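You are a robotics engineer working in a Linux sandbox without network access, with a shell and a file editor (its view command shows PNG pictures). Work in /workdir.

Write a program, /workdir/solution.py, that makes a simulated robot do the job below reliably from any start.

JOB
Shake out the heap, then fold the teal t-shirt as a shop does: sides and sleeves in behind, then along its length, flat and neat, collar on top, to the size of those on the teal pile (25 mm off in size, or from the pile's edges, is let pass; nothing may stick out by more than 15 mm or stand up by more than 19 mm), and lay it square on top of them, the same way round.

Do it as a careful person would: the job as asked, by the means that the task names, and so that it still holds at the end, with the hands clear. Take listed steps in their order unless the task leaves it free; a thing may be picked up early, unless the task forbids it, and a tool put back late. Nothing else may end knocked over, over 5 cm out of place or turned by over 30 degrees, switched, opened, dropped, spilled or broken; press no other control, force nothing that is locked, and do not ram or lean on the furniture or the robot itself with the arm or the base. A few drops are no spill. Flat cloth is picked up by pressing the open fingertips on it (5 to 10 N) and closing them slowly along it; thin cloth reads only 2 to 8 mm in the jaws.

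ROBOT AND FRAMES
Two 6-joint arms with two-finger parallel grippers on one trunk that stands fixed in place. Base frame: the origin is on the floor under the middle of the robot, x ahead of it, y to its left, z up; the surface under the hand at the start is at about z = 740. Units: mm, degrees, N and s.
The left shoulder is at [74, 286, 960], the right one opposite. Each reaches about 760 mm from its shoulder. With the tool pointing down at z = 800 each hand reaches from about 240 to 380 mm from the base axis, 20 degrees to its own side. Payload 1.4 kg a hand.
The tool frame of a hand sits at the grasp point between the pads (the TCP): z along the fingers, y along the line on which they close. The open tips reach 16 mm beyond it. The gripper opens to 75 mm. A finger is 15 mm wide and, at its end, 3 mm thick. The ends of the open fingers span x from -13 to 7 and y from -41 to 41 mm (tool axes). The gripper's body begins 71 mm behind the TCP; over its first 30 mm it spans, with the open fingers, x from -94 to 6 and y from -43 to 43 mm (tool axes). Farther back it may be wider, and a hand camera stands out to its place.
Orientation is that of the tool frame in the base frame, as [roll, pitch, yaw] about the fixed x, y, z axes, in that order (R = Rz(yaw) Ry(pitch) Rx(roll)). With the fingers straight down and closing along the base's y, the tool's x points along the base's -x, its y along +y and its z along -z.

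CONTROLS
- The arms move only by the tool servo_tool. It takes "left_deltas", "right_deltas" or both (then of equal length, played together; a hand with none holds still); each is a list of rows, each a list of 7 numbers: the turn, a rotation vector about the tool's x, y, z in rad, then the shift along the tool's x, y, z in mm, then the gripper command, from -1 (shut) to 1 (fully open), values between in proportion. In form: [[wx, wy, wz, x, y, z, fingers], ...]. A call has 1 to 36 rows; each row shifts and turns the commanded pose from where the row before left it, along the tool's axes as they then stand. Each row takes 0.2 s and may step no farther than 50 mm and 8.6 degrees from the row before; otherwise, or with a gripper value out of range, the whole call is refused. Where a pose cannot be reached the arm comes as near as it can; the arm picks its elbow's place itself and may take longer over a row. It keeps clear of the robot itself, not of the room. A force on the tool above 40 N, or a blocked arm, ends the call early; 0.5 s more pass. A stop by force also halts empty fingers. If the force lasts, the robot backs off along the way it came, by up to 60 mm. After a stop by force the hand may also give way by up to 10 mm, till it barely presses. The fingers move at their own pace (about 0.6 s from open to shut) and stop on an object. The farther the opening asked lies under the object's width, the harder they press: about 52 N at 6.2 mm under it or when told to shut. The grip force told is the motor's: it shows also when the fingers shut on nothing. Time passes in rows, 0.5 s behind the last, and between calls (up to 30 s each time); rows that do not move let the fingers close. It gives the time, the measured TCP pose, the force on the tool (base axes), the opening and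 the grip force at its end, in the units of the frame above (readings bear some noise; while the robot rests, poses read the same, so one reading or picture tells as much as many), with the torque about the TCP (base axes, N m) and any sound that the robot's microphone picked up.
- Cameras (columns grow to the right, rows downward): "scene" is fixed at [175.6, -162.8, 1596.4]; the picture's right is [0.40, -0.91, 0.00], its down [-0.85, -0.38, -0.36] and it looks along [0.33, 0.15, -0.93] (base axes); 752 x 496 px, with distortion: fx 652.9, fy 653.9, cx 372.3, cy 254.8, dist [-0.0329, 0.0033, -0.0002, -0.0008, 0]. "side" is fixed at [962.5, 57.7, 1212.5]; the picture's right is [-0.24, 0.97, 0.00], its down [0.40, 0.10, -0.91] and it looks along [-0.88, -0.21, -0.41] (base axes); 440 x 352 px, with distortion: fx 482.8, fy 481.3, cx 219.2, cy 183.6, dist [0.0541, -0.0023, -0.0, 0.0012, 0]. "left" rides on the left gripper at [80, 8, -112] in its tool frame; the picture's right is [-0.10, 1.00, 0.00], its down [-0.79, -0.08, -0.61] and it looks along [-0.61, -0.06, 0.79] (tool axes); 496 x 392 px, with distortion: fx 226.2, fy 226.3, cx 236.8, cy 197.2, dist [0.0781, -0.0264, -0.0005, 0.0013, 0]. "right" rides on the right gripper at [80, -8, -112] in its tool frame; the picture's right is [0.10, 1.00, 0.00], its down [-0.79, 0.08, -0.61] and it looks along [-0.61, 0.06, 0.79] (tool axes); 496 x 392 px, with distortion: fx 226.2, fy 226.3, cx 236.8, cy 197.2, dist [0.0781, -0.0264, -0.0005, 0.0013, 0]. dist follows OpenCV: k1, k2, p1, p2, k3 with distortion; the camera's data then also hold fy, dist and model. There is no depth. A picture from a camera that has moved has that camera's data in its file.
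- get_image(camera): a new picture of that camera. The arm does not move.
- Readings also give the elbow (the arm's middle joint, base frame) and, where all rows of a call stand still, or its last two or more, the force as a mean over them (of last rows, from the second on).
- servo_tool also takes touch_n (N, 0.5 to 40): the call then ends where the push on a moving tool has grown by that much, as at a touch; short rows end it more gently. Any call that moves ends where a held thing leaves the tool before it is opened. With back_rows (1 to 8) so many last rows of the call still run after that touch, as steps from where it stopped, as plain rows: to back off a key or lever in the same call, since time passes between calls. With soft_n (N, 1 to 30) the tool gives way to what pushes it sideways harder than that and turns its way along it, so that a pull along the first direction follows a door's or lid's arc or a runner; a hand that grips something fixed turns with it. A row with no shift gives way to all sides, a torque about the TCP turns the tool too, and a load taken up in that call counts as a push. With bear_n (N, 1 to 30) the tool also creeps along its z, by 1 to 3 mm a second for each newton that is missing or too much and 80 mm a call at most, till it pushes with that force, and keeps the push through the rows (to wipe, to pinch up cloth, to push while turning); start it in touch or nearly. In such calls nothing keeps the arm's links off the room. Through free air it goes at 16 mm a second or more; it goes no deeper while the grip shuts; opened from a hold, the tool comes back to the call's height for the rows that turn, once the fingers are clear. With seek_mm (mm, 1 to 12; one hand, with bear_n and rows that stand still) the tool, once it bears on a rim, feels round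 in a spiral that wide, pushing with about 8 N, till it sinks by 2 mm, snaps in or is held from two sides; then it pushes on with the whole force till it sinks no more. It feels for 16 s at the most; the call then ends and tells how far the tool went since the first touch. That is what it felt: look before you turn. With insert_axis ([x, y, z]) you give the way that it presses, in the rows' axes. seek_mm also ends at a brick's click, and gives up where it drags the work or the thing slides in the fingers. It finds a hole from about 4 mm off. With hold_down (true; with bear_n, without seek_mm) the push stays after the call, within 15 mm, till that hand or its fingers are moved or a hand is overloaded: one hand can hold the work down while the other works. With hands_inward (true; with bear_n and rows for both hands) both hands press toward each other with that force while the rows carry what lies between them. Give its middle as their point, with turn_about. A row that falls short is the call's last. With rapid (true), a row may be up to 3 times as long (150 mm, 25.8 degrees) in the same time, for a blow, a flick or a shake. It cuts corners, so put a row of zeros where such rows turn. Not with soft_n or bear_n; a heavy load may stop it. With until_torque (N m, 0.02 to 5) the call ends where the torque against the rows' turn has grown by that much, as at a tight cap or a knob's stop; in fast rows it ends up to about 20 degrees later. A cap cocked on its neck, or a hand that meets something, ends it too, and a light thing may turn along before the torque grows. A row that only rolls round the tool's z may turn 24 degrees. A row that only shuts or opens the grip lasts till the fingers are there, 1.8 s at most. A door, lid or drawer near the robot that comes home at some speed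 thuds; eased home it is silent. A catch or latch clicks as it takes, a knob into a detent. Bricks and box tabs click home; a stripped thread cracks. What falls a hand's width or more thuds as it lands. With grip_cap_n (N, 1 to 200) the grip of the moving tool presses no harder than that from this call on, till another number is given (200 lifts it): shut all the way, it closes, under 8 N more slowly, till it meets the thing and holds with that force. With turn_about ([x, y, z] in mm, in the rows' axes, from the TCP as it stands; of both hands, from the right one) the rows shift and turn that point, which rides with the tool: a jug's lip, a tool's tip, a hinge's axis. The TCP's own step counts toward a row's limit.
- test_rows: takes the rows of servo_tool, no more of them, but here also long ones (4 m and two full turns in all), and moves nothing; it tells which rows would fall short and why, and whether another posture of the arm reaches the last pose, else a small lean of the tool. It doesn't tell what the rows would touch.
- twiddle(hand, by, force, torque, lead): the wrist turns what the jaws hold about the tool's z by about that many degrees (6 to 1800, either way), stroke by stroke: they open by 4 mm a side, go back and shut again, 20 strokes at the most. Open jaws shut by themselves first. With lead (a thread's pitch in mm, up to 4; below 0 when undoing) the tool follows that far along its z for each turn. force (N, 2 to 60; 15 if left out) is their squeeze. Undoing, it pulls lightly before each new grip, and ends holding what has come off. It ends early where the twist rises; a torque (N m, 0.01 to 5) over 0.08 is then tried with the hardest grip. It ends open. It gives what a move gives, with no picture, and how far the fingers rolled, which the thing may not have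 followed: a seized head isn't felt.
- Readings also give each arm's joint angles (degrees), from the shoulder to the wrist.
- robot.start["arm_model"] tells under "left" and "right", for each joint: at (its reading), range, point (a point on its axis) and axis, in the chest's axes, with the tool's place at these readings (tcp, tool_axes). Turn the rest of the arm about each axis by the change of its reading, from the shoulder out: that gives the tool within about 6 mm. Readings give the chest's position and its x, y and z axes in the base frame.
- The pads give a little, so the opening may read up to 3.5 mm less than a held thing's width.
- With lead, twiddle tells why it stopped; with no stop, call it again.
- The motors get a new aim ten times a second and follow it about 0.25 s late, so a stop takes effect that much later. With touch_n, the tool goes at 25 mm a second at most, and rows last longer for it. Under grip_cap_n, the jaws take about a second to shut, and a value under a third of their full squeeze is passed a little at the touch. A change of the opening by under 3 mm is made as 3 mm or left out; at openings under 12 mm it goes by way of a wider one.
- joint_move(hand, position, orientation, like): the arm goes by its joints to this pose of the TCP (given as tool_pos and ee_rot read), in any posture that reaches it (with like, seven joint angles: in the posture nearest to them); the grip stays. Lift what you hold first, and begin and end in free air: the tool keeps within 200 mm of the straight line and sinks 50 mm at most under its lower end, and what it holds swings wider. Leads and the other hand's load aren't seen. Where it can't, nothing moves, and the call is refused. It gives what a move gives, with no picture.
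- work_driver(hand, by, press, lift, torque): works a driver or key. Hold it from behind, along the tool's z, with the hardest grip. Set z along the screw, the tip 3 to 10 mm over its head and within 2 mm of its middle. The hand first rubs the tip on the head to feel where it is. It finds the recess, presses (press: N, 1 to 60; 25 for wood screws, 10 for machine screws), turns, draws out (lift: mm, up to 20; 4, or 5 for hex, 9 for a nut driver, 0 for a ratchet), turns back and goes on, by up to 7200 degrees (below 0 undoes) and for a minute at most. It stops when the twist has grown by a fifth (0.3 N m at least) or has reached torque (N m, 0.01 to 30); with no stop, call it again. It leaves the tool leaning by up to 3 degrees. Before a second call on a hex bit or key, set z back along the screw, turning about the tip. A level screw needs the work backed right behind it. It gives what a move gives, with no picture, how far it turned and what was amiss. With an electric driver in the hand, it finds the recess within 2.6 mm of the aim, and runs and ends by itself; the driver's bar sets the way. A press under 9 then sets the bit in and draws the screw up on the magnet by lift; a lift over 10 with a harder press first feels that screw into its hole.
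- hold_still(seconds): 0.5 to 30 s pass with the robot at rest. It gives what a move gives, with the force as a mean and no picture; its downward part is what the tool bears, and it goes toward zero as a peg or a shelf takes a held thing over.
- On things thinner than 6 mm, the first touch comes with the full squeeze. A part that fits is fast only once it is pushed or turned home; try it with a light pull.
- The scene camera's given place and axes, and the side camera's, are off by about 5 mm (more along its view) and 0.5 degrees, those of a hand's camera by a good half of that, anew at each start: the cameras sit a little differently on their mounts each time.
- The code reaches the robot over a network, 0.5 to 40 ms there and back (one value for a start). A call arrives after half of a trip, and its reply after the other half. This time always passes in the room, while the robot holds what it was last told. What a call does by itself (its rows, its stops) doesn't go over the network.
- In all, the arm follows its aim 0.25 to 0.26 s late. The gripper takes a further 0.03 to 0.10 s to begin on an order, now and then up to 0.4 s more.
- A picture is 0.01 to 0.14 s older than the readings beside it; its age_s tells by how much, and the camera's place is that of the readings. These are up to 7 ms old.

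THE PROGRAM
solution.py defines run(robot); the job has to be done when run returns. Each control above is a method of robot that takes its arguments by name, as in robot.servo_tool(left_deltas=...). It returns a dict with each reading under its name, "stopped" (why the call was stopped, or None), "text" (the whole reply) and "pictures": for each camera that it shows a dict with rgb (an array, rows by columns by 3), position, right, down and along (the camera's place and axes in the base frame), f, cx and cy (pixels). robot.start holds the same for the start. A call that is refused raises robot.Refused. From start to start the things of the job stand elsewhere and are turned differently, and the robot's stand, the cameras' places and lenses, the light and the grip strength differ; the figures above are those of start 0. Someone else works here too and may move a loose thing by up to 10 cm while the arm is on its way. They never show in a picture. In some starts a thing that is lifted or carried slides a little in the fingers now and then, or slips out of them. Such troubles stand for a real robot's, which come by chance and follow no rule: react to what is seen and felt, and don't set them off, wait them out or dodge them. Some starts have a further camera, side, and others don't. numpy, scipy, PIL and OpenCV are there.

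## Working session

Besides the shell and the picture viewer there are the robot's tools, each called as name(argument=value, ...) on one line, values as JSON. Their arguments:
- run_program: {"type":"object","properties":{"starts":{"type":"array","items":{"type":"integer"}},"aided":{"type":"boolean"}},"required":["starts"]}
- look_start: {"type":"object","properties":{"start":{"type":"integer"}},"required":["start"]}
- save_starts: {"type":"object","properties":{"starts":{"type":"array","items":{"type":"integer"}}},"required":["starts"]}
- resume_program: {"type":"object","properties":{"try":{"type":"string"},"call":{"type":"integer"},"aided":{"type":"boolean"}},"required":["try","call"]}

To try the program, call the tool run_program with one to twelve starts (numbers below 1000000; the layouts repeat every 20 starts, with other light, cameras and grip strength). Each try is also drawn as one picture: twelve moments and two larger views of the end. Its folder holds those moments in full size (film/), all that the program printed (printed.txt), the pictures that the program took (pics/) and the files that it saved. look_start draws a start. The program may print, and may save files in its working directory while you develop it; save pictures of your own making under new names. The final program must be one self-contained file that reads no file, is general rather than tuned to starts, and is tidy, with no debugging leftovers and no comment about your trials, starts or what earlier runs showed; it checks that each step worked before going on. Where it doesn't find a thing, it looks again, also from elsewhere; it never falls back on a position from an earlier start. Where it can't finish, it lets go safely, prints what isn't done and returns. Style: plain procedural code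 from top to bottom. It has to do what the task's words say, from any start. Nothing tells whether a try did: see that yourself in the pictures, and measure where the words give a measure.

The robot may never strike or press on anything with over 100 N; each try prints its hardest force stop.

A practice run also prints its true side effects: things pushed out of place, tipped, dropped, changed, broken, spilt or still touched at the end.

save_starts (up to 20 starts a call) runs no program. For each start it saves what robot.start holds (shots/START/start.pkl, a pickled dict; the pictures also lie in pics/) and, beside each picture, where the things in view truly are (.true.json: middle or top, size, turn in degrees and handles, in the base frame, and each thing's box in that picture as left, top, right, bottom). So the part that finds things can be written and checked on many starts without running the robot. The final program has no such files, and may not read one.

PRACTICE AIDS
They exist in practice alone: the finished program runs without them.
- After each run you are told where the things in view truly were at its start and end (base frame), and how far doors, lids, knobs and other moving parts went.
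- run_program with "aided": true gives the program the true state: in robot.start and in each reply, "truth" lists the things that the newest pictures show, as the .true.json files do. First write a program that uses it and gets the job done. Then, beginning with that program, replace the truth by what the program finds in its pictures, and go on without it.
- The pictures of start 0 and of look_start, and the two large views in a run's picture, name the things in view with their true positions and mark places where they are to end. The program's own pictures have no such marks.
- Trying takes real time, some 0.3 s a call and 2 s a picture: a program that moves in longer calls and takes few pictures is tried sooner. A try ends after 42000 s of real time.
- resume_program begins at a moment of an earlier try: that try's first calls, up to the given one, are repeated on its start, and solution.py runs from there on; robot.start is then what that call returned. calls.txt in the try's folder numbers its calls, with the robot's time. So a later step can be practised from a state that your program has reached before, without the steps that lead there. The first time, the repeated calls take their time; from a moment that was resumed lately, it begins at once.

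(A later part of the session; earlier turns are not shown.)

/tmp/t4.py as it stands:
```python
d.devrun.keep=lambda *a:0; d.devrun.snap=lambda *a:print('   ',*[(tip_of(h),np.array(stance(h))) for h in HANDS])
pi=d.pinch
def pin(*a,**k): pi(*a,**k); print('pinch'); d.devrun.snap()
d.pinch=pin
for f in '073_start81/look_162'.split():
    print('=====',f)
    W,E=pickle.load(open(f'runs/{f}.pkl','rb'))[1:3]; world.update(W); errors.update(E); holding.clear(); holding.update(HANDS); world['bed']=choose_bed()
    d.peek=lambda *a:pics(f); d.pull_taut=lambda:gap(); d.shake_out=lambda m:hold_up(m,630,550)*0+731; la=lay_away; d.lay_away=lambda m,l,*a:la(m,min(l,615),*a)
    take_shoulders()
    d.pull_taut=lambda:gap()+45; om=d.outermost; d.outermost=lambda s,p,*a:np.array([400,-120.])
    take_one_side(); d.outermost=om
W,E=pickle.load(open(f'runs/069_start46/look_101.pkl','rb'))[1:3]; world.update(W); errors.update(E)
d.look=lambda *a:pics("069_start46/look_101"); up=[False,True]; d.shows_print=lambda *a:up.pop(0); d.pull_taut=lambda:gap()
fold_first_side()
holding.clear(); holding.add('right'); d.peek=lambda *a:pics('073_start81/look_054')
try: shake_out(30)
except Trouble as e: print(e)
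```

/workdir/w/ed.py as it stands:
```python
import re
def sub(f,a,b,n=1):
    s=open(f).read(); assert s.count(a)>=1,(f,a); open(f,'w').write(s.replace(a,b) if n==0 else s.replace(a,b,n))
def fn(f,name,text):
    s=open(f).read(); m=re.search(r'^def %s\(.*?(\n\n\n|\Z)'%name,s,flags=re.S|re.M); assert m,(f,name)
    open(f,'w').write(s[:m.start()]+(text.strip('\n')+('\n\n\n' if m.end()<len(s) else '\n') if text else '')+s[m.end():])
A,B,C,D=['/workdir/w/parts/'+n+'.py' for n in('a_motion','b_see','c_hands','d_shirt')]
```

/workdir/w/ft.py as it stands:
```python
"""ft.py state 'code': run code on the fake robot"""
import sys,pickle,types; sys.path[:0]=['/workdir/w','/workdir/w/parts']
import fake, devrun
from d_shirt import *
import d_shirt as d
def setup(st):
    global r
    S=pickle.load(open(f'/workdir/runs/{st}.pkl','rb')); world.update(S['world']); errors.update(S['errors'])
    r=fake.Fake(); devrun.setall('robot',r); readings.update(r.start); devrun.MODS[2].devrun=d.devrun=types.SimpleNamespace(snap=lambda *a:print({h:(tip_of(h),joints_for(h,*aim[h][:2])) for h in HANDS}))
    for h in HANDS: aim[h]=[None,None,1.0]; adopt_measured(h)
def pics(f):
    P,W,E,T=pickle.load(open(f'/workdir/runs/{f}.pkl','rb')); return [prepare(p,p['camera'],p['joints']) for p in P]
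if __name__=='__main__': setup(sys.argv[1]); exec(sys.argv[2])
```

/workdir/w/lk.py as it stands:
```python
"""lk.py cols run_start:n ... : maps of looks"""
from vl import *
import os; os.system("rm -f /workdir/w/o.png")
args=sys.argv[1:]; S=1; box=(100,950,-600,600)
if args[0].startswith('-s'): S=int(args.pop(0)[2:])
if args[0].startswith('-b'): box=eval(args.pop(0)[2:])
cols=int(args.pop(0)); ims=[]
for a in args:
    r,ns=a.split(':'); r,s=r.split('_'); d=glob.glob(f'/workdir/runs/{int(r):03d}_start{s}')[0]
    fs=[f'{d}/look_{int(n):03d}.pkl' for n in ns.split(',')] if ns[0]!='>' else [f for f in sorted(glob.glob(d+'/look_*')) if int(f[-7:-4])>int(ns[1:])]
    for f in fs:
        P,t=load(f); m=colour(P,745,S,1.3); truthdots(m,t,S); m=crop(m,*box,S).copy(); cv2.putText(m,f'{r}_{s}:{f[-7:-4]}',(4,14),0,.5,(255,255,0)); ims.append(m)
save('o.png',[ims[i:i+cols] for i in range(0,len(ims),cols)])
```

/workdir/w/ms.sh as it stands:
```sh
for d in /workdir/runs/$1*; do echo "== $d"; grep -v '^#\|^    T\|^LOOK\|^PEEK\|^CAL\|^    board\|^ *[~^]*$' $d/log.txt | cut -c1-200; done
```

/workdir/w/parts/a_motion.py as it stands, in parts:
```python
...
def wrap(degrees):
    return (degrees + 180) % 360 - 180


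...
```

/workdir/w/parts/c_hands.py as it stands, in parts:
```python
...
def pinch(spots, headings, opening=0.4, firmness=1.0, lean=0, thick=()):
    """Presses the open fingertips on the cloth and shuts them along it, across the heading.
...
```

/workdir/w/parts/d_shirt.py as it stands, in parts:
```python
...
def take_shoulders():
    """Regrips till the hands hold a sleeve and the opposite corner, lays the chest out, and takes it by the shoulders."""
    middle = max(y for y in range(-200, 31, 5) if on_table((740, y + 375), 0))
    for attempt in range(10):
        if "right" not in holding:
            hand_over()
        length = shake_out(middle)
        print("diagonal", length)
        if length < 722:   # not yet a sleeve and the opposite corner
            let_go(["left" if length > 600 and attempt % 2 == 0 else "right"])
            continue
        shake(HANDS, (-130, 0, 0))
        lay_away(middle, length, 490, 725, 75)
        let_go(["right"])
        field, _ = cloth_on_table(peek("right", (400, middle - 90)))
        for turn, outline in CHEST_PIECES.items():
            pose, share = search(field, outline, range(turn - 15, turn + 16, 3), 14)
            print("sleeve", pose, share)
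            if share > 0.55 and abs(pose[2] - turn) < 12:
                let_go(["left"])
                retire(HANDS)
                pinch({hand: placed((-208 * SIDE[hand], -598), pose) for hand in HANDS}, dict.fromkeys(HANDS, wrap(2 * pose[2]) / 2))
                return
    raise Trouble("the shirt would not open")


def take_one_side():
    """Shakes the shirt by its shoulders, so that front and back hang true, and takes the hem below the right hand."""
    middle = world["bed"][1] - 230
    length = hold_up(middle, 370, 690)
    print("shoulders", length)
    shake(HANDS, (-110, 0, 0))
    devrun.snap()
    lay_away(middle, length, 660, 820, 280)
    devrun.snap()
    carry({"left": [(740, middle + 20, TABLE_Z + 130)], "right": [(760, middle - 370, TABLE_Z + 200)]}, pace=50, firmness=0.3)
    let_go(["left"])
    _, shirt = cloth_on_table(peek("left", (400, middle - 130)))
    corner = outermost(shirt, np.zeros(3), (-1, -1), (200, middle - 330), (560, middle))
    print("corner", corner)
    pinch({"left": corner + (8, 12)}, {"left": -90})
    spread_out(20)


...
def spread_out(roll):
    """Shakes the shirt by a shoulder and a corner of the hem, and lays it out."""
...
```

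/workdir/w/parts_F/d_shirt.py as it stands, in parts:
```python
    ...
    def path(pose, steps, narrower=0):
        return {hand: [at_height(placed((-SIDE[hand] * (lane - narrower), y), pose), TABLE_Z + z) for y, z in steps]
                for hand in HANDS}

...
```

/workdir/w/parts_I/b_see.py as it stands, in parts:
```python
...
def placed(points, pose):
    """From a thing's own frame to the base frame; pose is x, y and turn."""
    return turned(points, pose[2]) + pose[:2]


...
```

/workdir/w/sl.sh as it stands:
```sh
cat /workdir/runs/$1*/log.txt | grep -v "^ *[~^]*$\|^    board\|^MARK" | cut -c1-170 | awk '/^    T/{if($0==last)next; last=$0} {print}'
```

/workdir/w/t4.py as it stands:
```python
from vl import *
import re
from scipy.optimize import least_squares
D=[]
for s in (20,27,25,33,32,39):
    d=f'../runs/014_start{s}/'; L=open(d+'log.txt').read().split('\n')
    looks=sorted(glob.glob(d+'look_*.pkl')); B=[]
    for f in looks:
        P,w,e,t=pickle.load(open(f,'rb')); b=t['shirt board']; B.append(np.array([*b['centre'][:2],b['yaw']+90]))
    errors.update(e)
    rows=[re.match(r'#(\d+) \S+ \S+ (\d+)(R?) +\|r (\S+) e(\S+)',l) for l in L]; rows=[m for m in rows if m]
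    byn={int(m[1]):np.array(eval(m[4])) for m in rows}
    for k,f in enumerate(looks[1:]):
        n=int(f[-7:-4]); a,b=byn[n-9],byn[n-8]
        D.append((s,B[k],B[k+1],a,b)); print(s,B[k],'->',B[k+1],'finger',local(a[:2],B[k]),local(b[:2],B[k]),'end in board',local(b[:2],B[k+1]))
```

run_program(starts=[86,97], aided=true)

```text
start 86: the program ran to its end; ended at 162 s after 121 calls; force stops 0; side effects: shirt board was pushed out of place; picture: runs/074_start86/film.png
truly, at the start (base frame, mm): teal t-shirt middle [518.0, -56.0, 784.0], its own corners (two of the hem, then the upper outer ends) [[507.0, 37.0, 744.0], [537.0, -67.0, 742.0], [390.0, 19.0, 752.0], [576.0, 14.0, 741.0]], the middle of its top edge [491.0, -167.0, 745.0], 12% lying open; folded teal t-shirt middle [426.0, -487.0, 777.0], turned -85.0 degrees; folded teal t-shirt middle [433.0, -492.0, 758.0], turned -88.0 degrees; shirt board middle [435.0, -491.0, 744.0], turned -86.0 degrees; smoked cupboard door middle [-99.0, 448.0, 1228.0], turned to 0.0 degrees (shut 0.0, open 110.0)
truly, at the end (base frame, mm): teal t-shirt middle [662.0, -73.0, 750.0], its own corners (two of the hem, then the upper outer ends) [[404.0, 245.0, 743.0], [844.0, 229.0, 755.0], [746.0, -268.0, 748.0], [417.0, -248.0, 741.0]], the middle of its top edge [769.0, -217.0, 741.0], 67% lying open; folded teal t-shirt middle [387.0, -590.0, 777.0], turned -88.0 degrees
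truly, parts that move: smoked cupboard door turns from 0 (shut) to 110 (open) degrees: 0 at the start, 0 to 0 on the way, 0 at the end

start 97: the program ran to its end; ended at 168 s after 120 calls; force stops 0; side effects: shirt board was pushed out of place; picture: runs/074_start97/film.png
truly, at the start (base frame, mm): teal t-shirt middle [477.0, -121.0, 784.0], its own corners (two of the hem, then the upper outer ends) [[478.0, -215.0, 744.0], [459.0, -109.0, 742.0], [596.0, -209.0, 752.0], [412.0, -185.0, 741.0]], the middle of its top edge [516.0, -13.0, 745.0], 12% lying open; folded teal t-shirt middle [410.0, -528.0, 777.0], turned -84.0 degrees; folded teal t-shirt middle [417.0, -533.0, 758.0], turned -86.0 degrees
truly, at the end (base frame, mm): teal t-shirt middle [660.0, -58.0, 749.0], its own corners (two of the hem, then the upper outer ends) [[402.0, 262.0, 742.0], [856.0, 222.0, 754.0], [742.0, -229.0, 757.0], [406.0, -206.0, 744.0]], the middle of its top edge [768.0, -218.0, 742.0], 65% lying open; folded teal t-shirt middle [387.0, -598.0, 777.0], turned -87.0 degrees
truly, parts that move: smoked cupboard door turns from 0 (shut) to 110 (open) degrees: 0 at the start, 0 to 0 on the way, 0 at the end
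```

```bash
cd /workdir; sh w/ms.sh 074 | grep -v "File\|^    "; python3 w/lk.py -s1 -b200,1000,-550,500 4 '74_86:>45' '74_97:>45'
```

```text
== /workdir/runs/074_start86
[445. 290.   0.]
MARK cal 22 10:00:16
room [ 387.1 -604.8    0. ] 569.1954454886604
board [ 434.3 -491.5    3.7] goal [ 387.1 -604.8    0. ]
MARK make_room 34 10:00:44
MARK take_heap 46 10:01:20
diagonal 760.0348642662444
lay 290 490 760.0348642662444
lay 725 75 760.0348642662444
sleeve [895.9 270.  -44.2] 0.6534653465346535
MARK take_shoulders 84 10:08:41
shoulders 413.5949104136029
lay 290 660 413.5949104136029
lay 820 280 413.5949104136029
corner [ 423.  -168.9]
side 569.4529305264413
lay 290 595 569.4529305264413
lay 820 110 569.4529305264413
MARK take_one_side 114 10:14:49
inspect [626.4 274.9   6.4] 1.0 [521.2 371.4  13.6] 0.6888888888888889
Traceback (most recent call last):
a_motion.Trouble: the shirt does not lie flat
== /workdir/runs/074_start97
[445. 290.   0.]
MARK cal 22 10:00:17
room [ 388.1 -605.1    0. ] 569.9899548160399
board [ 416.5 -532.3    5. ] goal [ 388.1 -605.1    0. ]
MARK make_room 34 10:00:45
MARK take_heap 46 10:01:23
diagonal 747.3211138178933
lay 290 490 747.3211138178933
lay 725 75 747.3211138178933
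sleeve [947.2 203.5 -45.6] 0.9801980198019802
MARK take_shoulders 84 10:09:34
shoulders 405.67004248673874
lay 290 660 405.67004248673874
lay 820 280 405.67004248673874
corner [ 408.1 -126.3]
side 545.1909882571452
lay 290 595 545.1909882571452
lay 820 110 545.1909882571452
MARK take_one_side 113 10:15:51
inspect [629.3 287.7   6.1] 1.0 [575.5 416.    0.5] 0.5555555555555556
Traceback (most recent call last):
a_motion.Trouble: the shirt does not lie flat
```

View /workdir/w/o.png

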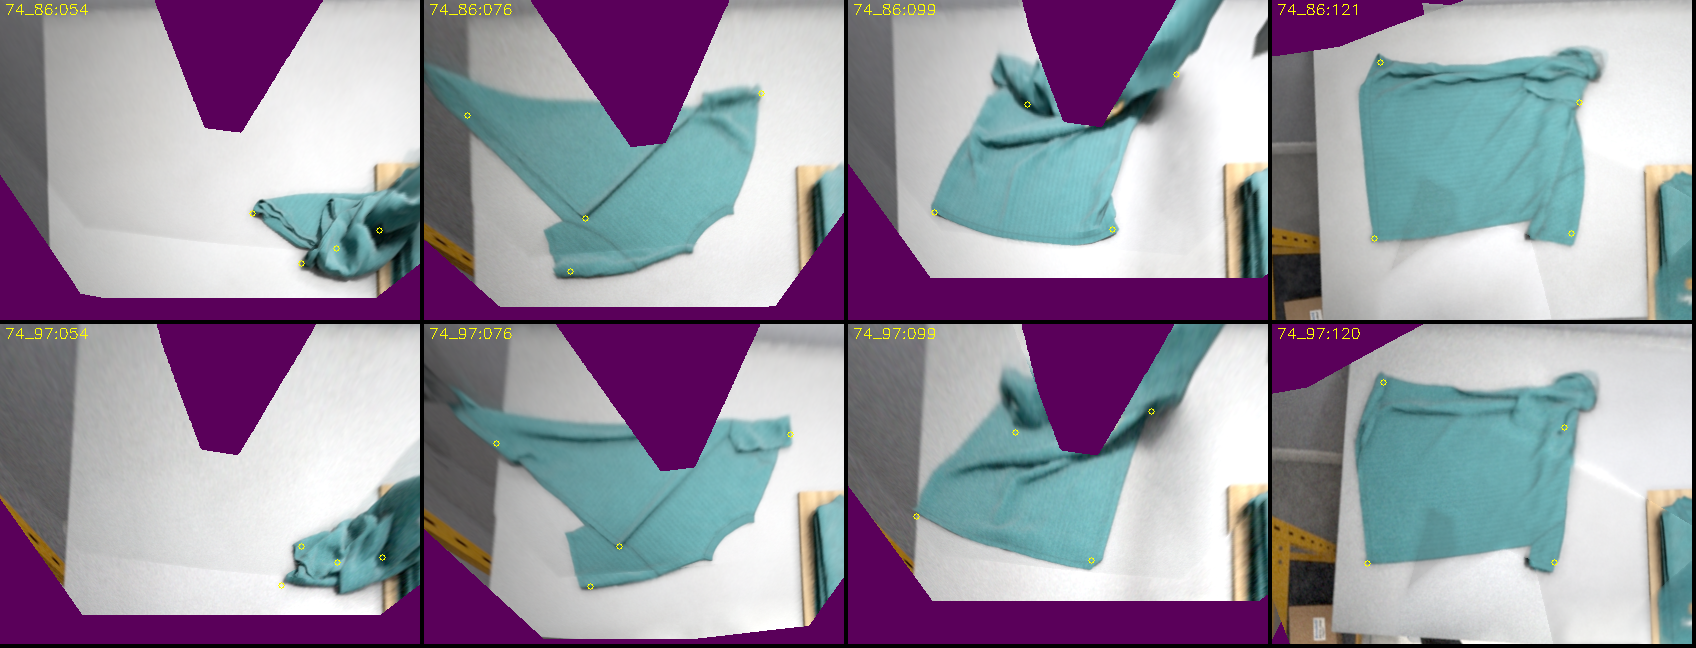

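```bash
cd /workdir; python3 - <<'EOF'
import sys; sys.path.insert(0,'w')
from ed import *
sub(D,'''                pinch({hand: placed((-208 * SIDE[hand], -598), pose) for hand in HANDS}, dict.fromkeys(HANDS, wrap(2 * pose[2]) / 2))
''','''                pinch({hand: placed((-206 * SIDE[hand], -595), pose) for hand in HANDS}, {"left": -45, "right": 50})
''')
sub(D,'''    pinch({"left": corner + (8, 12)}, {"left": -90})
    spread_out(20)''','''    pinch({"left": corner + (15, 4)}, {"left": -20}, 0.2)
    spread_out(95)''')
EOF
sed -i 's#073_start81/look_162#073_start81/look_162 066_start40/look_076 074_start97/look_076#' /tmp/t4.py;  python3 w/ft.py 069_start46/st/94 "$(cat /tmp/t4.py)" 2>&1 | tail -70 | cut -c1-160
```

```text
lay 290 490 615
lay 725 75 615
sleeve [936.4 226.7 -37.8] 0.33663366336633666
sleeve [ 929.8 -296.8 -128. ] 0.8811881188118812
pinch
    (array([579.3, 233. , 719.6]), array([-45.,  27.])) (array([329.5, -96.3, 725.1]), array([50., -0.]))
shoulders 415.0000000000001
    (array([ 450.,  245., 1430.]), array([-5., 96.])) (array([ 450., -125., 1430.]), array([ 5., 99.]))
lay 290 660 415.0000000000001
lay 820 280 415.0000000000001
    (array([ 820. ,  275.5, 1020. ]), array([ 0., 87.])) (array([ 820. , -155.5, 1020. ]), array([ 0., 87.]))
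corner [ 400. -120.]
pinch
    (array([ 409.7, -109.8,  720.3]), array([-20.,  27.])) (array([ 760., -310.,  940.]), array([ 0., 66.]))
side 595.0000000000005
    (array([ 450.,  260., 1370.]), array([ 0., 72.])) (array([ 450., -290., 1370.]), array([ 0., 72.]))
lay 290 595 595.0000000000005
lay 820 110 595.0000000000005
===== 066_start40/look_076
diagonal 731.0
lay 290 490 615
lay 725 75 615
sleeve [975.3 138.5 -43.4] 0.9801980198019802
pinch
    (array([ 411.3, -145.2,  718. ]), array([-45.,  30.])) (array([ 712.9, -434.7,  729. ]), array([15., 48.]))
shoulders 415.00000000000045
    (array([ 450.,  190., 1430.]), array([-5., 96.])) (array([ 450., -180., 1430.]), array([ 0., 96.]))
lay 290 660 415.00000000000045
lay 820 280 415.00000000000045
    (array([ 820. ,  220.5, 1020. ]), array([ 0., 87.])) (array([ 820. , -210.5, 1020. ]), array([ 0., 90.]))
corner [ 400. -120.]
pinch
    (array([ 409.8, -109.9,  720.3]), array([-20.,  27.])) (array([ 760., -365.,  940.]), array([ 0., 69.]))
side 595.0000000000009
    (array([ 450.,  205., 1370.]), array([ 0., 72.])) (array([ 450., -345., 1370.]), array([-5., 72.]))
lay 290 595 595.0000000000009
lay 820 110 595.0000000000009
===== 074_start97/look_076
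diagonal 731.0
lay 290 490 615
lay 725 75 615
sleeve [947.2 203.5 -45.6] 0.9801980198019802
pinch
    (array([371.8, -58.4, 717.7]), array([-45.,  12.])) (array([ 656. , -359. ,  716.5]), array([40., 33.]))
shoulders 415.00000000000136
    (array([ 450.,  245., 1430.]), array([-5., 96.])) (array([ 450., -125., 1430.]), array([ 0., 99.]))
lay 290 660 415.00000000000136
lay 820 280 415.00000000000136
    (array([ 820. ,  275.5, 1020. ]), array([ 5., 84.])) (array([ 820. , -155.5, 1020. ]), array([ 5., 87.]))
corner [ 400. -120.]
pinch
    (array([ 409.8, -109.8,  720.3]), array([-20.,  27.])) (array([ 760., -310.,  940.]), array([ 5., 66.]))
side 595.0000000000016
    (array([ 450.,  260., 1370.]), array([ 0., 72.])) (array([ 450., -290., 1370.]), array([ 0., 72.]))
lay 290 595 595.0000000000016
lay 820 110 595.0000000000016
inspect [675.1 249.2   1. ] 0.9322033898305084 [661.3 253.3   3.1] 0.9111111111111111
pinch
    (array([447.6, 224.9, 721. ]), array([-89.,  24.])) (array([ 473.9, -346.5,  721.6]), array([93.1, 24. ]))
side 550.0000000000014
    (array([ 450.,  260., 1370.]), array([-10.,  78.])) (array([ 450., -290., 1370.]), array([ 5., 78.]))
lay 290 595 550.0000000000014
lay 820 110 550.0000000000014
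inspect [675.1 249.2   1. ] 0.9322033898305084 [661.3 253.3   3.1] 0.9111111111111111
pinch
    (array([522.2, 224. , 716.6]), array([-86.9,  24. ])) (array([ 535.2, -369.8,  719.6]), array([83.1, 27. ]))
lay 290 540 593.9572006910648
lay 795 45 593.9572006910648
pinch
    (array([ 425.9, -205.1,  715. ]), array([-29.7,  42. ])) (array([ 430., -450., 1220.]), array([-5., 66.]))
```

run_program(starts=[86,97], aided=true)

```text
start 86: the program ran to its end; ended at 168 s after 121 calls; force stops 0; side effects: shirt board was pushed out of place; picture: runs/075_start86/film.png
truly, at the start (base frame, mm): teal t-shirt middle [518.0, -56.0, 784.0], its own corners (two of the hem, then the upper outer ends) [[507.0, 37.0, 744.0], [537.0, -67.0, 742.0], [390.0, 19.0, 752.0], [576.0, 14.0, 741.0]], the middle of its top edge [491.0, -167.0, 745.0], 12% lying open; folded teal t-shirt middle [426.0, -487.0, 777.0], turned -85.0 degrees; folded teal t-shirt middle [433.0, -492.0, 758.0], turned -88.0 degrees; shirt board middle [435.0, -491.0, 744.0], turned -86.0 degrees; smoked cupboard door middle [-99.0, 448.0, 1228.0], turned to 0.0 degrees (shut 0.0, open 110.0)
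truly, at the end (base frame, mm): teal t-shirt middle [655.0, -62.0, 747.0], its own corners (two of the hem, then the upper outer ends) [[403.0, 270.0, 742.0], [854.0, 284.0, 763.0], [729.0, -227.0, 755.0], [420.0, -259.0, 742.0]], the middle of its top edge [725.0, -225.0, 742.0], 74% lying open; folded teal t-shirt middle [387.0, -594.0, 777.0], turned -88.0 degrees
truly, parts that move: smoked cupboard door turns from 0 (shut) to 110 (open) degrees: 0 at the start, 0 to 0 on the way, 0 at the end

start 97: the program ran to its end; ended at 168 s after 120 calls; force stops 0; side effects: shirt board was pushed out of place; picture: runs/075_start97/film.png
truly, at the start (base frame, mm): teal t-shirt middle [477.0, -121.0, 784.0], its own corners (two of the hem, then the upper outer ends) [[478.0, -215.0, 744.0], [459.0, -109.0, 742.0], [596.0, -209.0, 752.0], [412.0, -185.0, 741.0]], the middle of its top edge [516.0, -13.0, 745.0], 12% lying open; folded teal t-shirt middle [410.0, -528.0, 777.0], turned -84.0 degrees; folded teal t-shirt middle [417.0, -533.0, 758.0], turned -86.0 degrees
truly, at the end (base frame, mm): teal t-shirt middle [654.0, -61.0, 748.0], its own corners (two of the hem, then the upper outer ends) [[404.0, 266.0, 744.0], [848.0, 272.0, 760.0], [727.0, -222.0, 757.0], [389.0, -218.0, 749.0]], the middle of its top edge [724.0, -190.0, 742.0], 72% lying open; folded teal t-shirt middle [390.0, -594.0, 777.0], turned -86.0 degrees
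truly, parts that move: smoked cupboard door turns from 0 (shut) to 110 (open) degrees: 0 at the start, 0 to 0 on the way, 0 at the end
```

```bash
cd /workdir; sh w/ms.sh 075 | grep "side\|insp\|should"; sh w/sl.sh 075_start86 | awk '/^sleeve/{p=1} /^inspect/{p=0} p' | cut -c1-150;  python3 w/lk.py -s2 -b250,1000,-450,400 2 '75_86:>80' '75_97:>80'
```

```text
MARK take_shoulders 84 10:27:29
shoulders 398.8909482713802
side 583.7917006709774
MARK take_one_side 114 10:35:30
inspect [634.1 289.5   4.1] 1.0 [670.9 360.5   9.4] 0.5555555555555556
  File "/workdir/w/parts/d_shirt.py", line 283, in fold_first_side
MARK take_shoulders 83 10:28:17
shoulders 415.589297798795
side 570.0329524601497
MARK take_one_side 113 10:35:56
inspect [630.3 291.    5.8] 1.0 [632.4 381.4   3.5] 0.4888888888888889
  File "/workdir/w/parts/d_shirt.py", line 283, in fold_first_side
sleeve [897.3 253.2 -45.7] 0.8514851485148515
#77 12r 101.6s 1  |l 711,403,837 e-2,-7,4 F-3,-2,0 w40.9
#78 10r 103.0s 4  |l 715,408,961 e1,-3,2 F-4,0,-1 w40.9
#79 3r 105.1s 8R  |l 335,266,1112 e1,4,1 F2,-0,3 w40.9 |r 337,-301,1112 e0,-1,1 F1,0,3 w0.0
#80 2r 107.0s 7R  |l 326,-28,828 e1,-4,5 F0,-1,1 w52.8 |r 608,-316,829 e-1,1,8 F-3,0,1 w52.8
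#81 2r 108.0s 2  |l 326,-28,778 e1,-5,6 F-1,0,1 w52.8 |r 610,-317,777 e1,-0,8 F1,-1,1 w52.8
#82 9r 109.1s 3  |l 326,-25,758 e4,-9,18 F0,-2,8 w52.8 |r 616,-314,759 e17,3,28 F1,-2,6 w52.8
#83 9r 109.8s 1  |l 326,-25,758 e5,-9,19 F2,-3,8 w52.8 |r 618,-314,759 e23,2,35 F4,-1,8 w52.8
#84 80r 115.4s 1  |l 330,-20,758 e9,-4,19 F1,0,9 w2.8 |r 617,-310,757 e21,6,34 F-2,1,8 w4.2
    T [[718, 415, 709], [443, 81, 746], [771, -334, 750], [275, 124, 744]] neck [456, -203, 751] open 0.64 top 764.0
#85 46r 118.9s 14R  |l 432,239,1433 e4,-7,-10 F-1,0,-2 w2.8 |r 434,-125,1423 e-1,1,-7 F-2,-2,-6 w3.8
    T [[443, 287, 839], [501, -125, 845], [493, -155, 1314], [431, 235, 1282]] neck [414, 65, 1404] open 0.11 top 1464.0
#86 8r 119.7s 1  |l 432,256,1433 e4,-12,-10 F-0,-2,-1 w2.8 |r 440,-133,1418 e4,14,-11 F2,4,4 w3.8
#87 12r 120.8s 1  |l 431,264,1432 e3,-16,-11 F-0,-4,-3 w2.8 |r 439,-139,1421 e3,19,-8 F1,4,0 w4.2
shoulders 398.8909482713802
#88 25r 123.0s 8R  |l 441,265,1426 e13,-15,-17 F0,-4,-2 w2.8 |r 438,-137,1417 e2,22,-13 F1,3,-2 w4.2
    T [[431, 292, 844], [431, -112, 837], [523, -164, 1316], [444, 267, 1271]] neck [420, 65, 1410] open 0.18 top 1446.0
lay 290 660 398.8909482713802
lay 820 280 398.8909482713802
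#90 18r 124.7s 5  |l 274,243,1403 e5,-16,-6 F2,-2,-0 w2.8 |r 276,-133,1398 e2,12,-2 F1,2,-0 w3.8
    T [[255, 319, 819], [290, -112, 813], [327, -155, 1283], [258, 240, 1259]] neck [254, 64, 1395] open 0.1 top 1433.0
#91 29r 127.6s 11R  |l 797,257,1032 e-3,-13,-4 F-8,-1,-1 w2.4 |r 801,-138,1019 e-4,14,-2 F-8,-0,-0 w3.8
    T [[408, 302, 742], [423, -149, 742], [853, -156, 899], [765, 234, 858]] neck [777, 56, 1000] open 0.59 top 1032.0
#93 19r 129.4s 6  |l 724,74,900 e-1,-6,13 F-0,0,1 w2.4 |r 742,-305,929 e-4,9,-16 F6,1,-2 w3.8
    T [[478, 304, 742], [418, -147, 742], [813, -325, 803], [735, 85, 751]] neck [715, -116, 878] open 0.51 top 936.0
#94 12r 130.5s 1  |l 723,74,897 e-2,-5,10 F-0,-0,1 w41.6
#95 10r 131.5s 2  |l 727,75,971 e1,-4,14 F-3,1,-0 w41.6
    T [[494, 300, 742], [414, -147, 742], [812, -317, 802], [734, 61, 748]] neck [699, -180, 791] open 0.51 top 937.0
#96 26r 134.0s 10R  |l 129,-68,1008 e1,-1,-2 F-0,-2,1 w0.0
    T [[494, 300, 742], [414, -147, 742], [812, -319, 802], [734, 61, 748]] neck [699, -180, 792] open 0.51 top 937.0
#98 14r 135.4s 4R  |l 330,-77,1026 e2,3,5 F-2,5,-2 w0.0
    T [[494, 300, 742], [414, -147, 742], [811, -319, 802], [734, 61, 748]] neck [699, -180, 792] open 0.51 top 937.0
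PEEK 99
corner [ 410.4 -161.2]
#100 16r 136.9s 4R  |l 416,-166,842 e-1,-4,15 F-0,-1,2 w44.4
    T [[494, 300, 742], [414, -147, 742], [812, -320, 802], [734, 61, 748]] neck [699, -180, 792] open 0.51 top 937.0
#101 11r 137.8s 2  |l 416,-166,787 e0,-4,11 F1,-1,1 w44.4
#102 14r 138.9s 3  |l 423,-172,769 e13,-20,33 F-1,3,7 w44.4
    T [[494, 300, 742], [422, -154, 742], [812, -319, 802], [734, 61, 748]] neck [699, -180, 792] open 0.51 top 937.0
#103 10r 139.7s 1  |l 425,-173,768 e18,-24,40 F-1,-1,7 w44.4
#104 23r 141.2s 1  |l 428,-173,768 e21,-24,40 F0,-1,6 w2.4
#105 45r 144.7s 14R  |l 429,257,1387 e-3,-5,-2 F1,0,3 w2.4 |r 434,-286,1370 e-2,4,-6 F-0,1,-3 w3.8
    T [[448, 282, 919], [443, 241, 1377], [431, -252, 1226], [480, -218, 831]] neck [519, -218, 1204] open 0.11 top 1377.0
#106 8r 145.4s 1  |l 427,271,1386 e-4,-12,-3 F0,-3,-0 w2.4 |r 433,-301,1373 e-3,9,-3 F-1,4,-5 w3.8
#107 10r 146.3s 1  |l 426,279,1389 e-6,-18,-0 F-2,-4,-3 w2.4 |r 431,-310,1374 e-5,15,-1 F-1,5,-5 w3.8
side 583.7917006709774
#108 35r 149.6s 12R  |l 426,283,1383 e-6,-14,-6 F0,-3,-2 w2.4 |r 433,-314,1371 e-3,11,-4 F1,1,1 w3.8
    T [[515, 273, 922], [439, 264, 1375], [461, -241, 1243], [680, -235, 887]] neck [553, -237, 1239] open 0.26 top 1375.0
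lay 290 595 583.7917006709774
lay 820 110 583.7917006709774
#110 21r 151.4s 5  |l 264,281,1348 e-7,-11,-0 F-1,-0,2 w2.4 |r 273,-310,1344 e-3,5,3 F1,3,1 w3.8
    T [[195, 270, 889], [272, 259, 1347], [269, -244, 1214], [282, -228, 810]] neck [340, -225, 1185] open 0.16 top 1347.0
#111 38r 154.4s 11R  |l 806,279,875 e1,-10,5 F2,-1,-0 w2.4 |r 800,-306,853 e-4,11,-2 F-5,1,1 w3.8
    T [[403, 270, 742], [812, 252, 859], [727, -238, 771], [420, -259, 742]] neck [729, -228, 742] open 0.68 top 861.0
#112 12r 155.3s 1  |l 805,282,868 e0,-7,-3 F-3,-1,0 w41.6 |r 803,-312,858 e-1,5,2 F-2,0,0 w41.6
#113 9r 156.6s 3  |l 802,286,953 e-1,-3,-6 F-1,0,0 w41.6 |r 805,-317,939 e1,0,-6 F4,-0,-0 w41.6
#114 4r 159.3s 11R  |l 336,261,1114 e2,-1,3 F1,2,0 w41.6 |r 341,-303,1112 e4,-3,1 F2,-0,2 w41.6
    T [[403, 270, 742], [854, 284, 763], [729, -227, 755], [420, -259, 742]] neck [725, -225, 742] open 0.74 top 782.0
#115 4r 161.7s 9R  |l 468,167,1033 e-3,-2,-1 F-2,-1,-1 w0.0 |r 352,-118,1102 e1,-3,2 F-0,-0,-1 w0.0
#118 5r 165.3s 15R  |l 372,88,1201 e3,-2,-4 F0,-0,-0 w0.0 |r 443,-523,1090 e-1,-3,3 F-3,0,-2 w0.0
#121 2r 167.6s 8R  |l 334,260,1113 e0,-1,2 F2,-0,1 w0.0 |r 337,-304,1113 e-0,-4,2 F1,-1,2 w0.0
LOOK 121
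```

View /workdir/w/o.png

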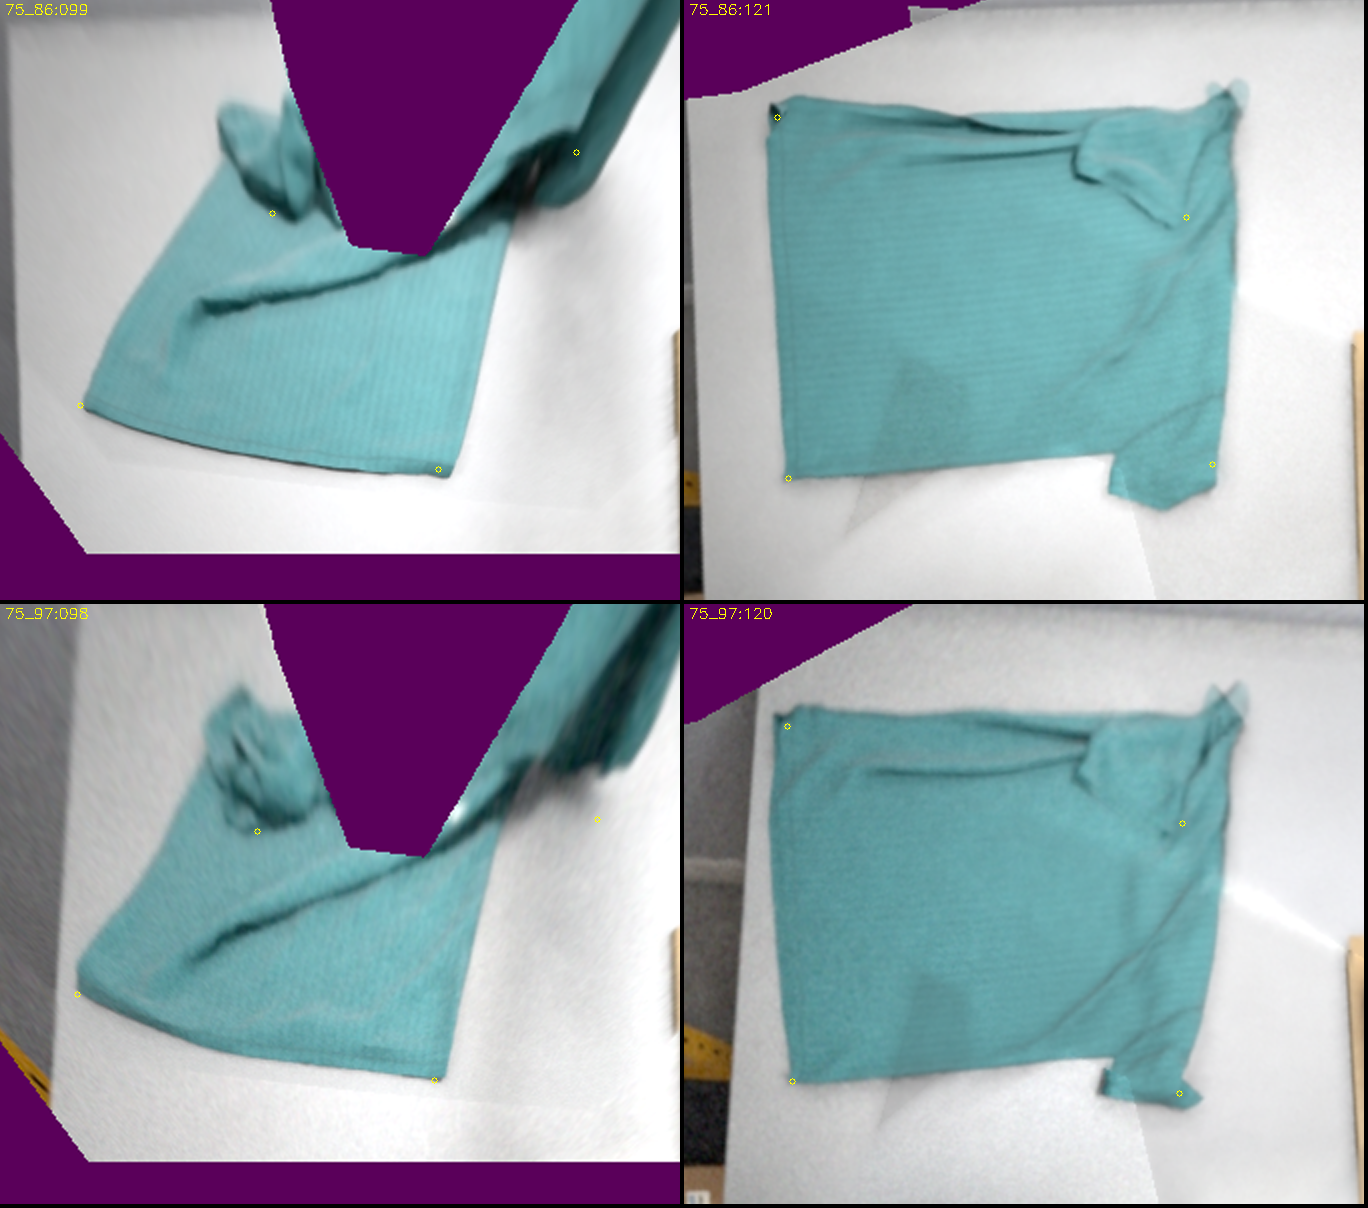

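```bash
cd /workdir; wc -l w/parts/*.py; cat w/parts/a_motion.py
```

```text
  177 w/parts/a_motion.py
  299 w/parts/b_see.py
  251 w/parts/c_hands.py
  523 w/parts/d_shirt.py
 1250 total
import re

import cv2
import numpy as np
from scipy import ndimage
from scipy.optimize import least_squares
from scipy.spatial.transform import Rotation

TABLE_Z = 740.0
HANDS = ("left", "right")
SIDE = {"left": 1.0, "right": -1.0}
UP = np.array([0.0, 0.0, 1.0])

# Joint ranges that are used (turntable, shoulder, elbow, wrist pitch, wrist yaw, roll).
JOINT_LOW = np.array([-100, -80, 27, -84, -80, -115.0])
JOINT_HIGH = np.array([100, 112, 160, 85, 80, 115.0])
REST = {"left": (-8, -10, 85, 75, 0, 0), "right": (0, -10, 85, 75, 0, 0)}

robot = None
aim = {}        # hand -> [position, rotation, grip], as last commanded
readings = {}   # the newest readings
rolls = dict.fromkeys(HANDS, 0.0)   # how far each hand is rolled about its fingers, camera inward
holding = set()   # the hands that hold cloth
# How things truly stand against their readings. For a hand: the six joints' offsets (degrees) and the
# arm's shift (mm); then, for every camera, its turn (degrees) and shift (mm) on its mount.
errors = {"left": np.zeros(15), "right": np.zeros(15), "scene": np.zeros(6)}


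class Trouble(Exception):
    """A step did not work; the hands let go and the job is looked at anew."""


# ---------------------------------------------------------------- arm geometry

def unit(degrees):
    return np.array([np.cos(np.radians(degrees)), np.sin(np.radians(degrees))])


def bearing(v):
    return np.degrees(np.arctan2(v[1], v[0]))


def wrap(degrees):
    return (degrees + 180) % 360 - 180


def at_height(xy, z):
    return np.array([xy[0], xy[1], z], float)


def shoulder(hand):
    return np.array([60.0, 300.0 * SIDE[hand], 960.0])


def reach(hand, spot):
    return np.linalg.norm(spot - shoulder(hand)[:2], axis=-1)


def tool_axes(heading, tilt, roll=0):
    """Fingers down, swung up by tilt towards heading; but for a roll, the jaws close level and across it."""
    h, t = np.broadcast_arrays(np.radians(heading), np.radians(tilt))
    z = np.stack([np.sin(t) * np.cos(h), np.sin(t) * np.sin(h), -np.cos(t)], -1)
    y = np.stack([-np.sin(h), np.cos(h), np.zeros(h.shape)], -1)
    return np.stack([np.cross(y, z), y, z], -1) @ Rotation.from_euler("z", roll, degrees=True).as_matrix()


def joints_for(hand, position, axes):
    """Joint angles for one pose, or for a stack of poses."""
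    x, z = axes[..., 0], axes[..., 2]
    wrist = position - 166.2 * z - 44.4 * x - shoulder(hand)
    turn = np.arctan2(wrist[..., 1], wrist[..., 0])
    out = np.stack([np.cos(turn), np.sin(turn), np.zeros(turn.shape)], -1)
    yaw = np.arcsin(np.clip((z * np.cross(UP, out)).sum(-1), -1, 1))
    pitch = (np.arctan2((z * out).sum(-1), z[..., 2]) + np.pi / 2) % (2 * np.pi) - np.pi / 2
    r = np.hypot(wrist[..., 0], wrist[..., 1]) - 20 - 74 * np.sin(pitch)
    h = wrist[..., 2] - 74 * np.cos(pitch)
    bend = np.arccos(np.clip((r * r + h * h - 264 ** 2 - 252.3 ** 2) / (2 * 264 * 252.3), -1, 1))
    lift = np.arctan2(r, h) - np.arctan2(252.3 * np.sin(bend), 264 + 252.3 * np.cos(bend))
    elbow = bend + np.radians(13.76)
    x0 = np.cos(pitch)[..., None] * out - np.sin(pitch)[..., None] * UP
    roll = np.arctan2((x * np.cross(z, x0)).sum(-1), (x * x0).sum(-1))
    return np.degrees(np.stack([turn, lift, elbow, pitch - lift - elbow, yaw, roll], -1))


def pose_for(hand, joints):
    """The pose for one set of joint angles, or for a stack of them."""
    turn, lift, elbow, wrist_pitch, yaw, roll = np.split(np.radians(joints), 6, -1)
    out = np.cos(turn) * (1, 0, 0) + np.sin(turn) * (0, 1, 0)
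    pitch = lift + elbow + wrist_pitch
    upper, fore, last, x0 = (np.sin(a) * out + np.cos(a) * UP
                             for a in (lift, lift + elbow - np.radians(13.76), pitch, pitch + np.pi / 2))
    wrist = shoulder(hand) + 20 * out + 264 * upper + 252.3 * fore + 74 * last
    z = np.cos(yaw) * last + np.sin(yaw) * np.cross(UP, out)
    x = np.cos(roll) * x0 + np.sin(roll) * np.cross(z, x0)
    return wrist + 166.2 * z + 44.4 * x, np.stack([x, np.cross(z, x), z], -1)


def arm_shift(hand, error):
    """The arms are set up so that the joints' offsets do not move a hand that points down straight ahead."""
    ahead = np.array([0, 20, 108, 52, 0, 0.0])
    return error[6:9] + pose_for(hand, ahead)[0] - pose_for(hand, ahead + error[:6])[0]


def true_pose(hand, joints, error=None):
    error = errors[hand] if error is None else error
    position, axes = pose_for(hand, joints + error[:6])
    return position + arm_shift(hand, error), axes


def true_joints(hand, position, axes):
    """The joint readings at which the tool truly has this pose."""
    return joints_for(hand, position - arm_shift(hand, errors[hand]), axes) - errors[hand][:6]


def in_range(joints):
    return ((joints >= JOINT_LOW) & (joints <= JOINT_HIGH)).all(-1)


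# ---------------------------------------------------------------- moving

def measured(hand):
    return np.array(readings[hand + "_tool_pos"], float)


def adopt_measured(hand):
    aim[hand][0] = measured(hand)
    aim[hand][1] = Rotation.from_euler("xyz", readings[hand + "_ee_rot"], degrees=True).as_matrix()


def play(poses, grip=None):
    """Runs the hands through their poses, one a row, and checks that they got there; grip is for all or for each."""
    grips = grip if isinstance(grip, dict) else dict.fromkeys(poses, grip)
    done = 0
    while done < len(next(iter(poses.values()))):
        deltas = {}
        for hand, path in poses.items():
            rows = []
            for position, axes in path[done:done + 36]:
                last_position, last_axes, last_grip = aim[hand]
                aim[hand] = [position, axes, last_grip if grips[hand] is None or hand in holding else grips[hand]]
                rows.append([*Rotation.from_matrix(last_axes.T @ axes).as_rotvec(),
                             *(last_axes.T @ (position - last_position)), aim[hand][2]])
            deltas[hand + "_deltas"] = np.array(rows, float).tolist()
        steps = np.vstack(list(deltas.values()))
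        rapid = bool(np.linalg.norm(steps[:, 3:6], axis=1).max() > 49
                     or np.linalg.norm(steps[:, :3], axis=1).max() > np.radians(8.4))
        reply = robot.servo_tool(rapid=rapid, **deltas)
        readings.update(reply)
        short = re.search(r"out of reach\D*(\d+)", reply["text"])   # such a row is the call's last
        done += int(short[1]) if short else len(rows)
        missed = max(np.linalg.norm(measured(hand) - path[done - 1][0]) for hand, path in poses.items())
        if reply["stopped"] or short or missed > 100:
            for hand in poses:
                adopt_measured(hand)
            if reply["stopped"] or missed > 40:
                raise Trouble(reply["stopped"] or "an arm fell short of its aim")
        for hand in holding:
            if readings[hand + "_grip_width"] < 0.5:
                raise Trouble(f"the {hand} hand has lost the cloth")


def sweep(routes, pace=100, grip=None, rest=0):
    """Moves the hands together through lists of joint angles, at most pace mm a row."""
    current = {hand: joints_for(hand, *aim[hand][:2]) for hand in routes}
    poses = {hand: [] for hand in routes}
    for leg in zip(*routes.values()):
        goal = dict(zip(routes, np.array(leg, float)))
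        count = 1
        for hand in routes:
            samples = [pose_for(hand, q) for q in np.linspace(current[hand], goal[hand], 7)]
            for (p0, r0), (p1, r1) in zip(samples, samples[1:]):
                turn = np.degrees(Rotation.from_matrix(r0.T @ r1).magnitude())
                count = max(count, int(np.ceil(6 * max(np.linalg.norm(p1 - p0) / pace, turn / 20))))
        for hand in routes:
            poses[hand] += [pose_for(hand, q) for q in np.linspace(current[hand], goal[hand], count + 1)[1:]]
        current = goal
    play({hand: path + path[-1:] * rest for hand, path in poses.items()}, grip)
```

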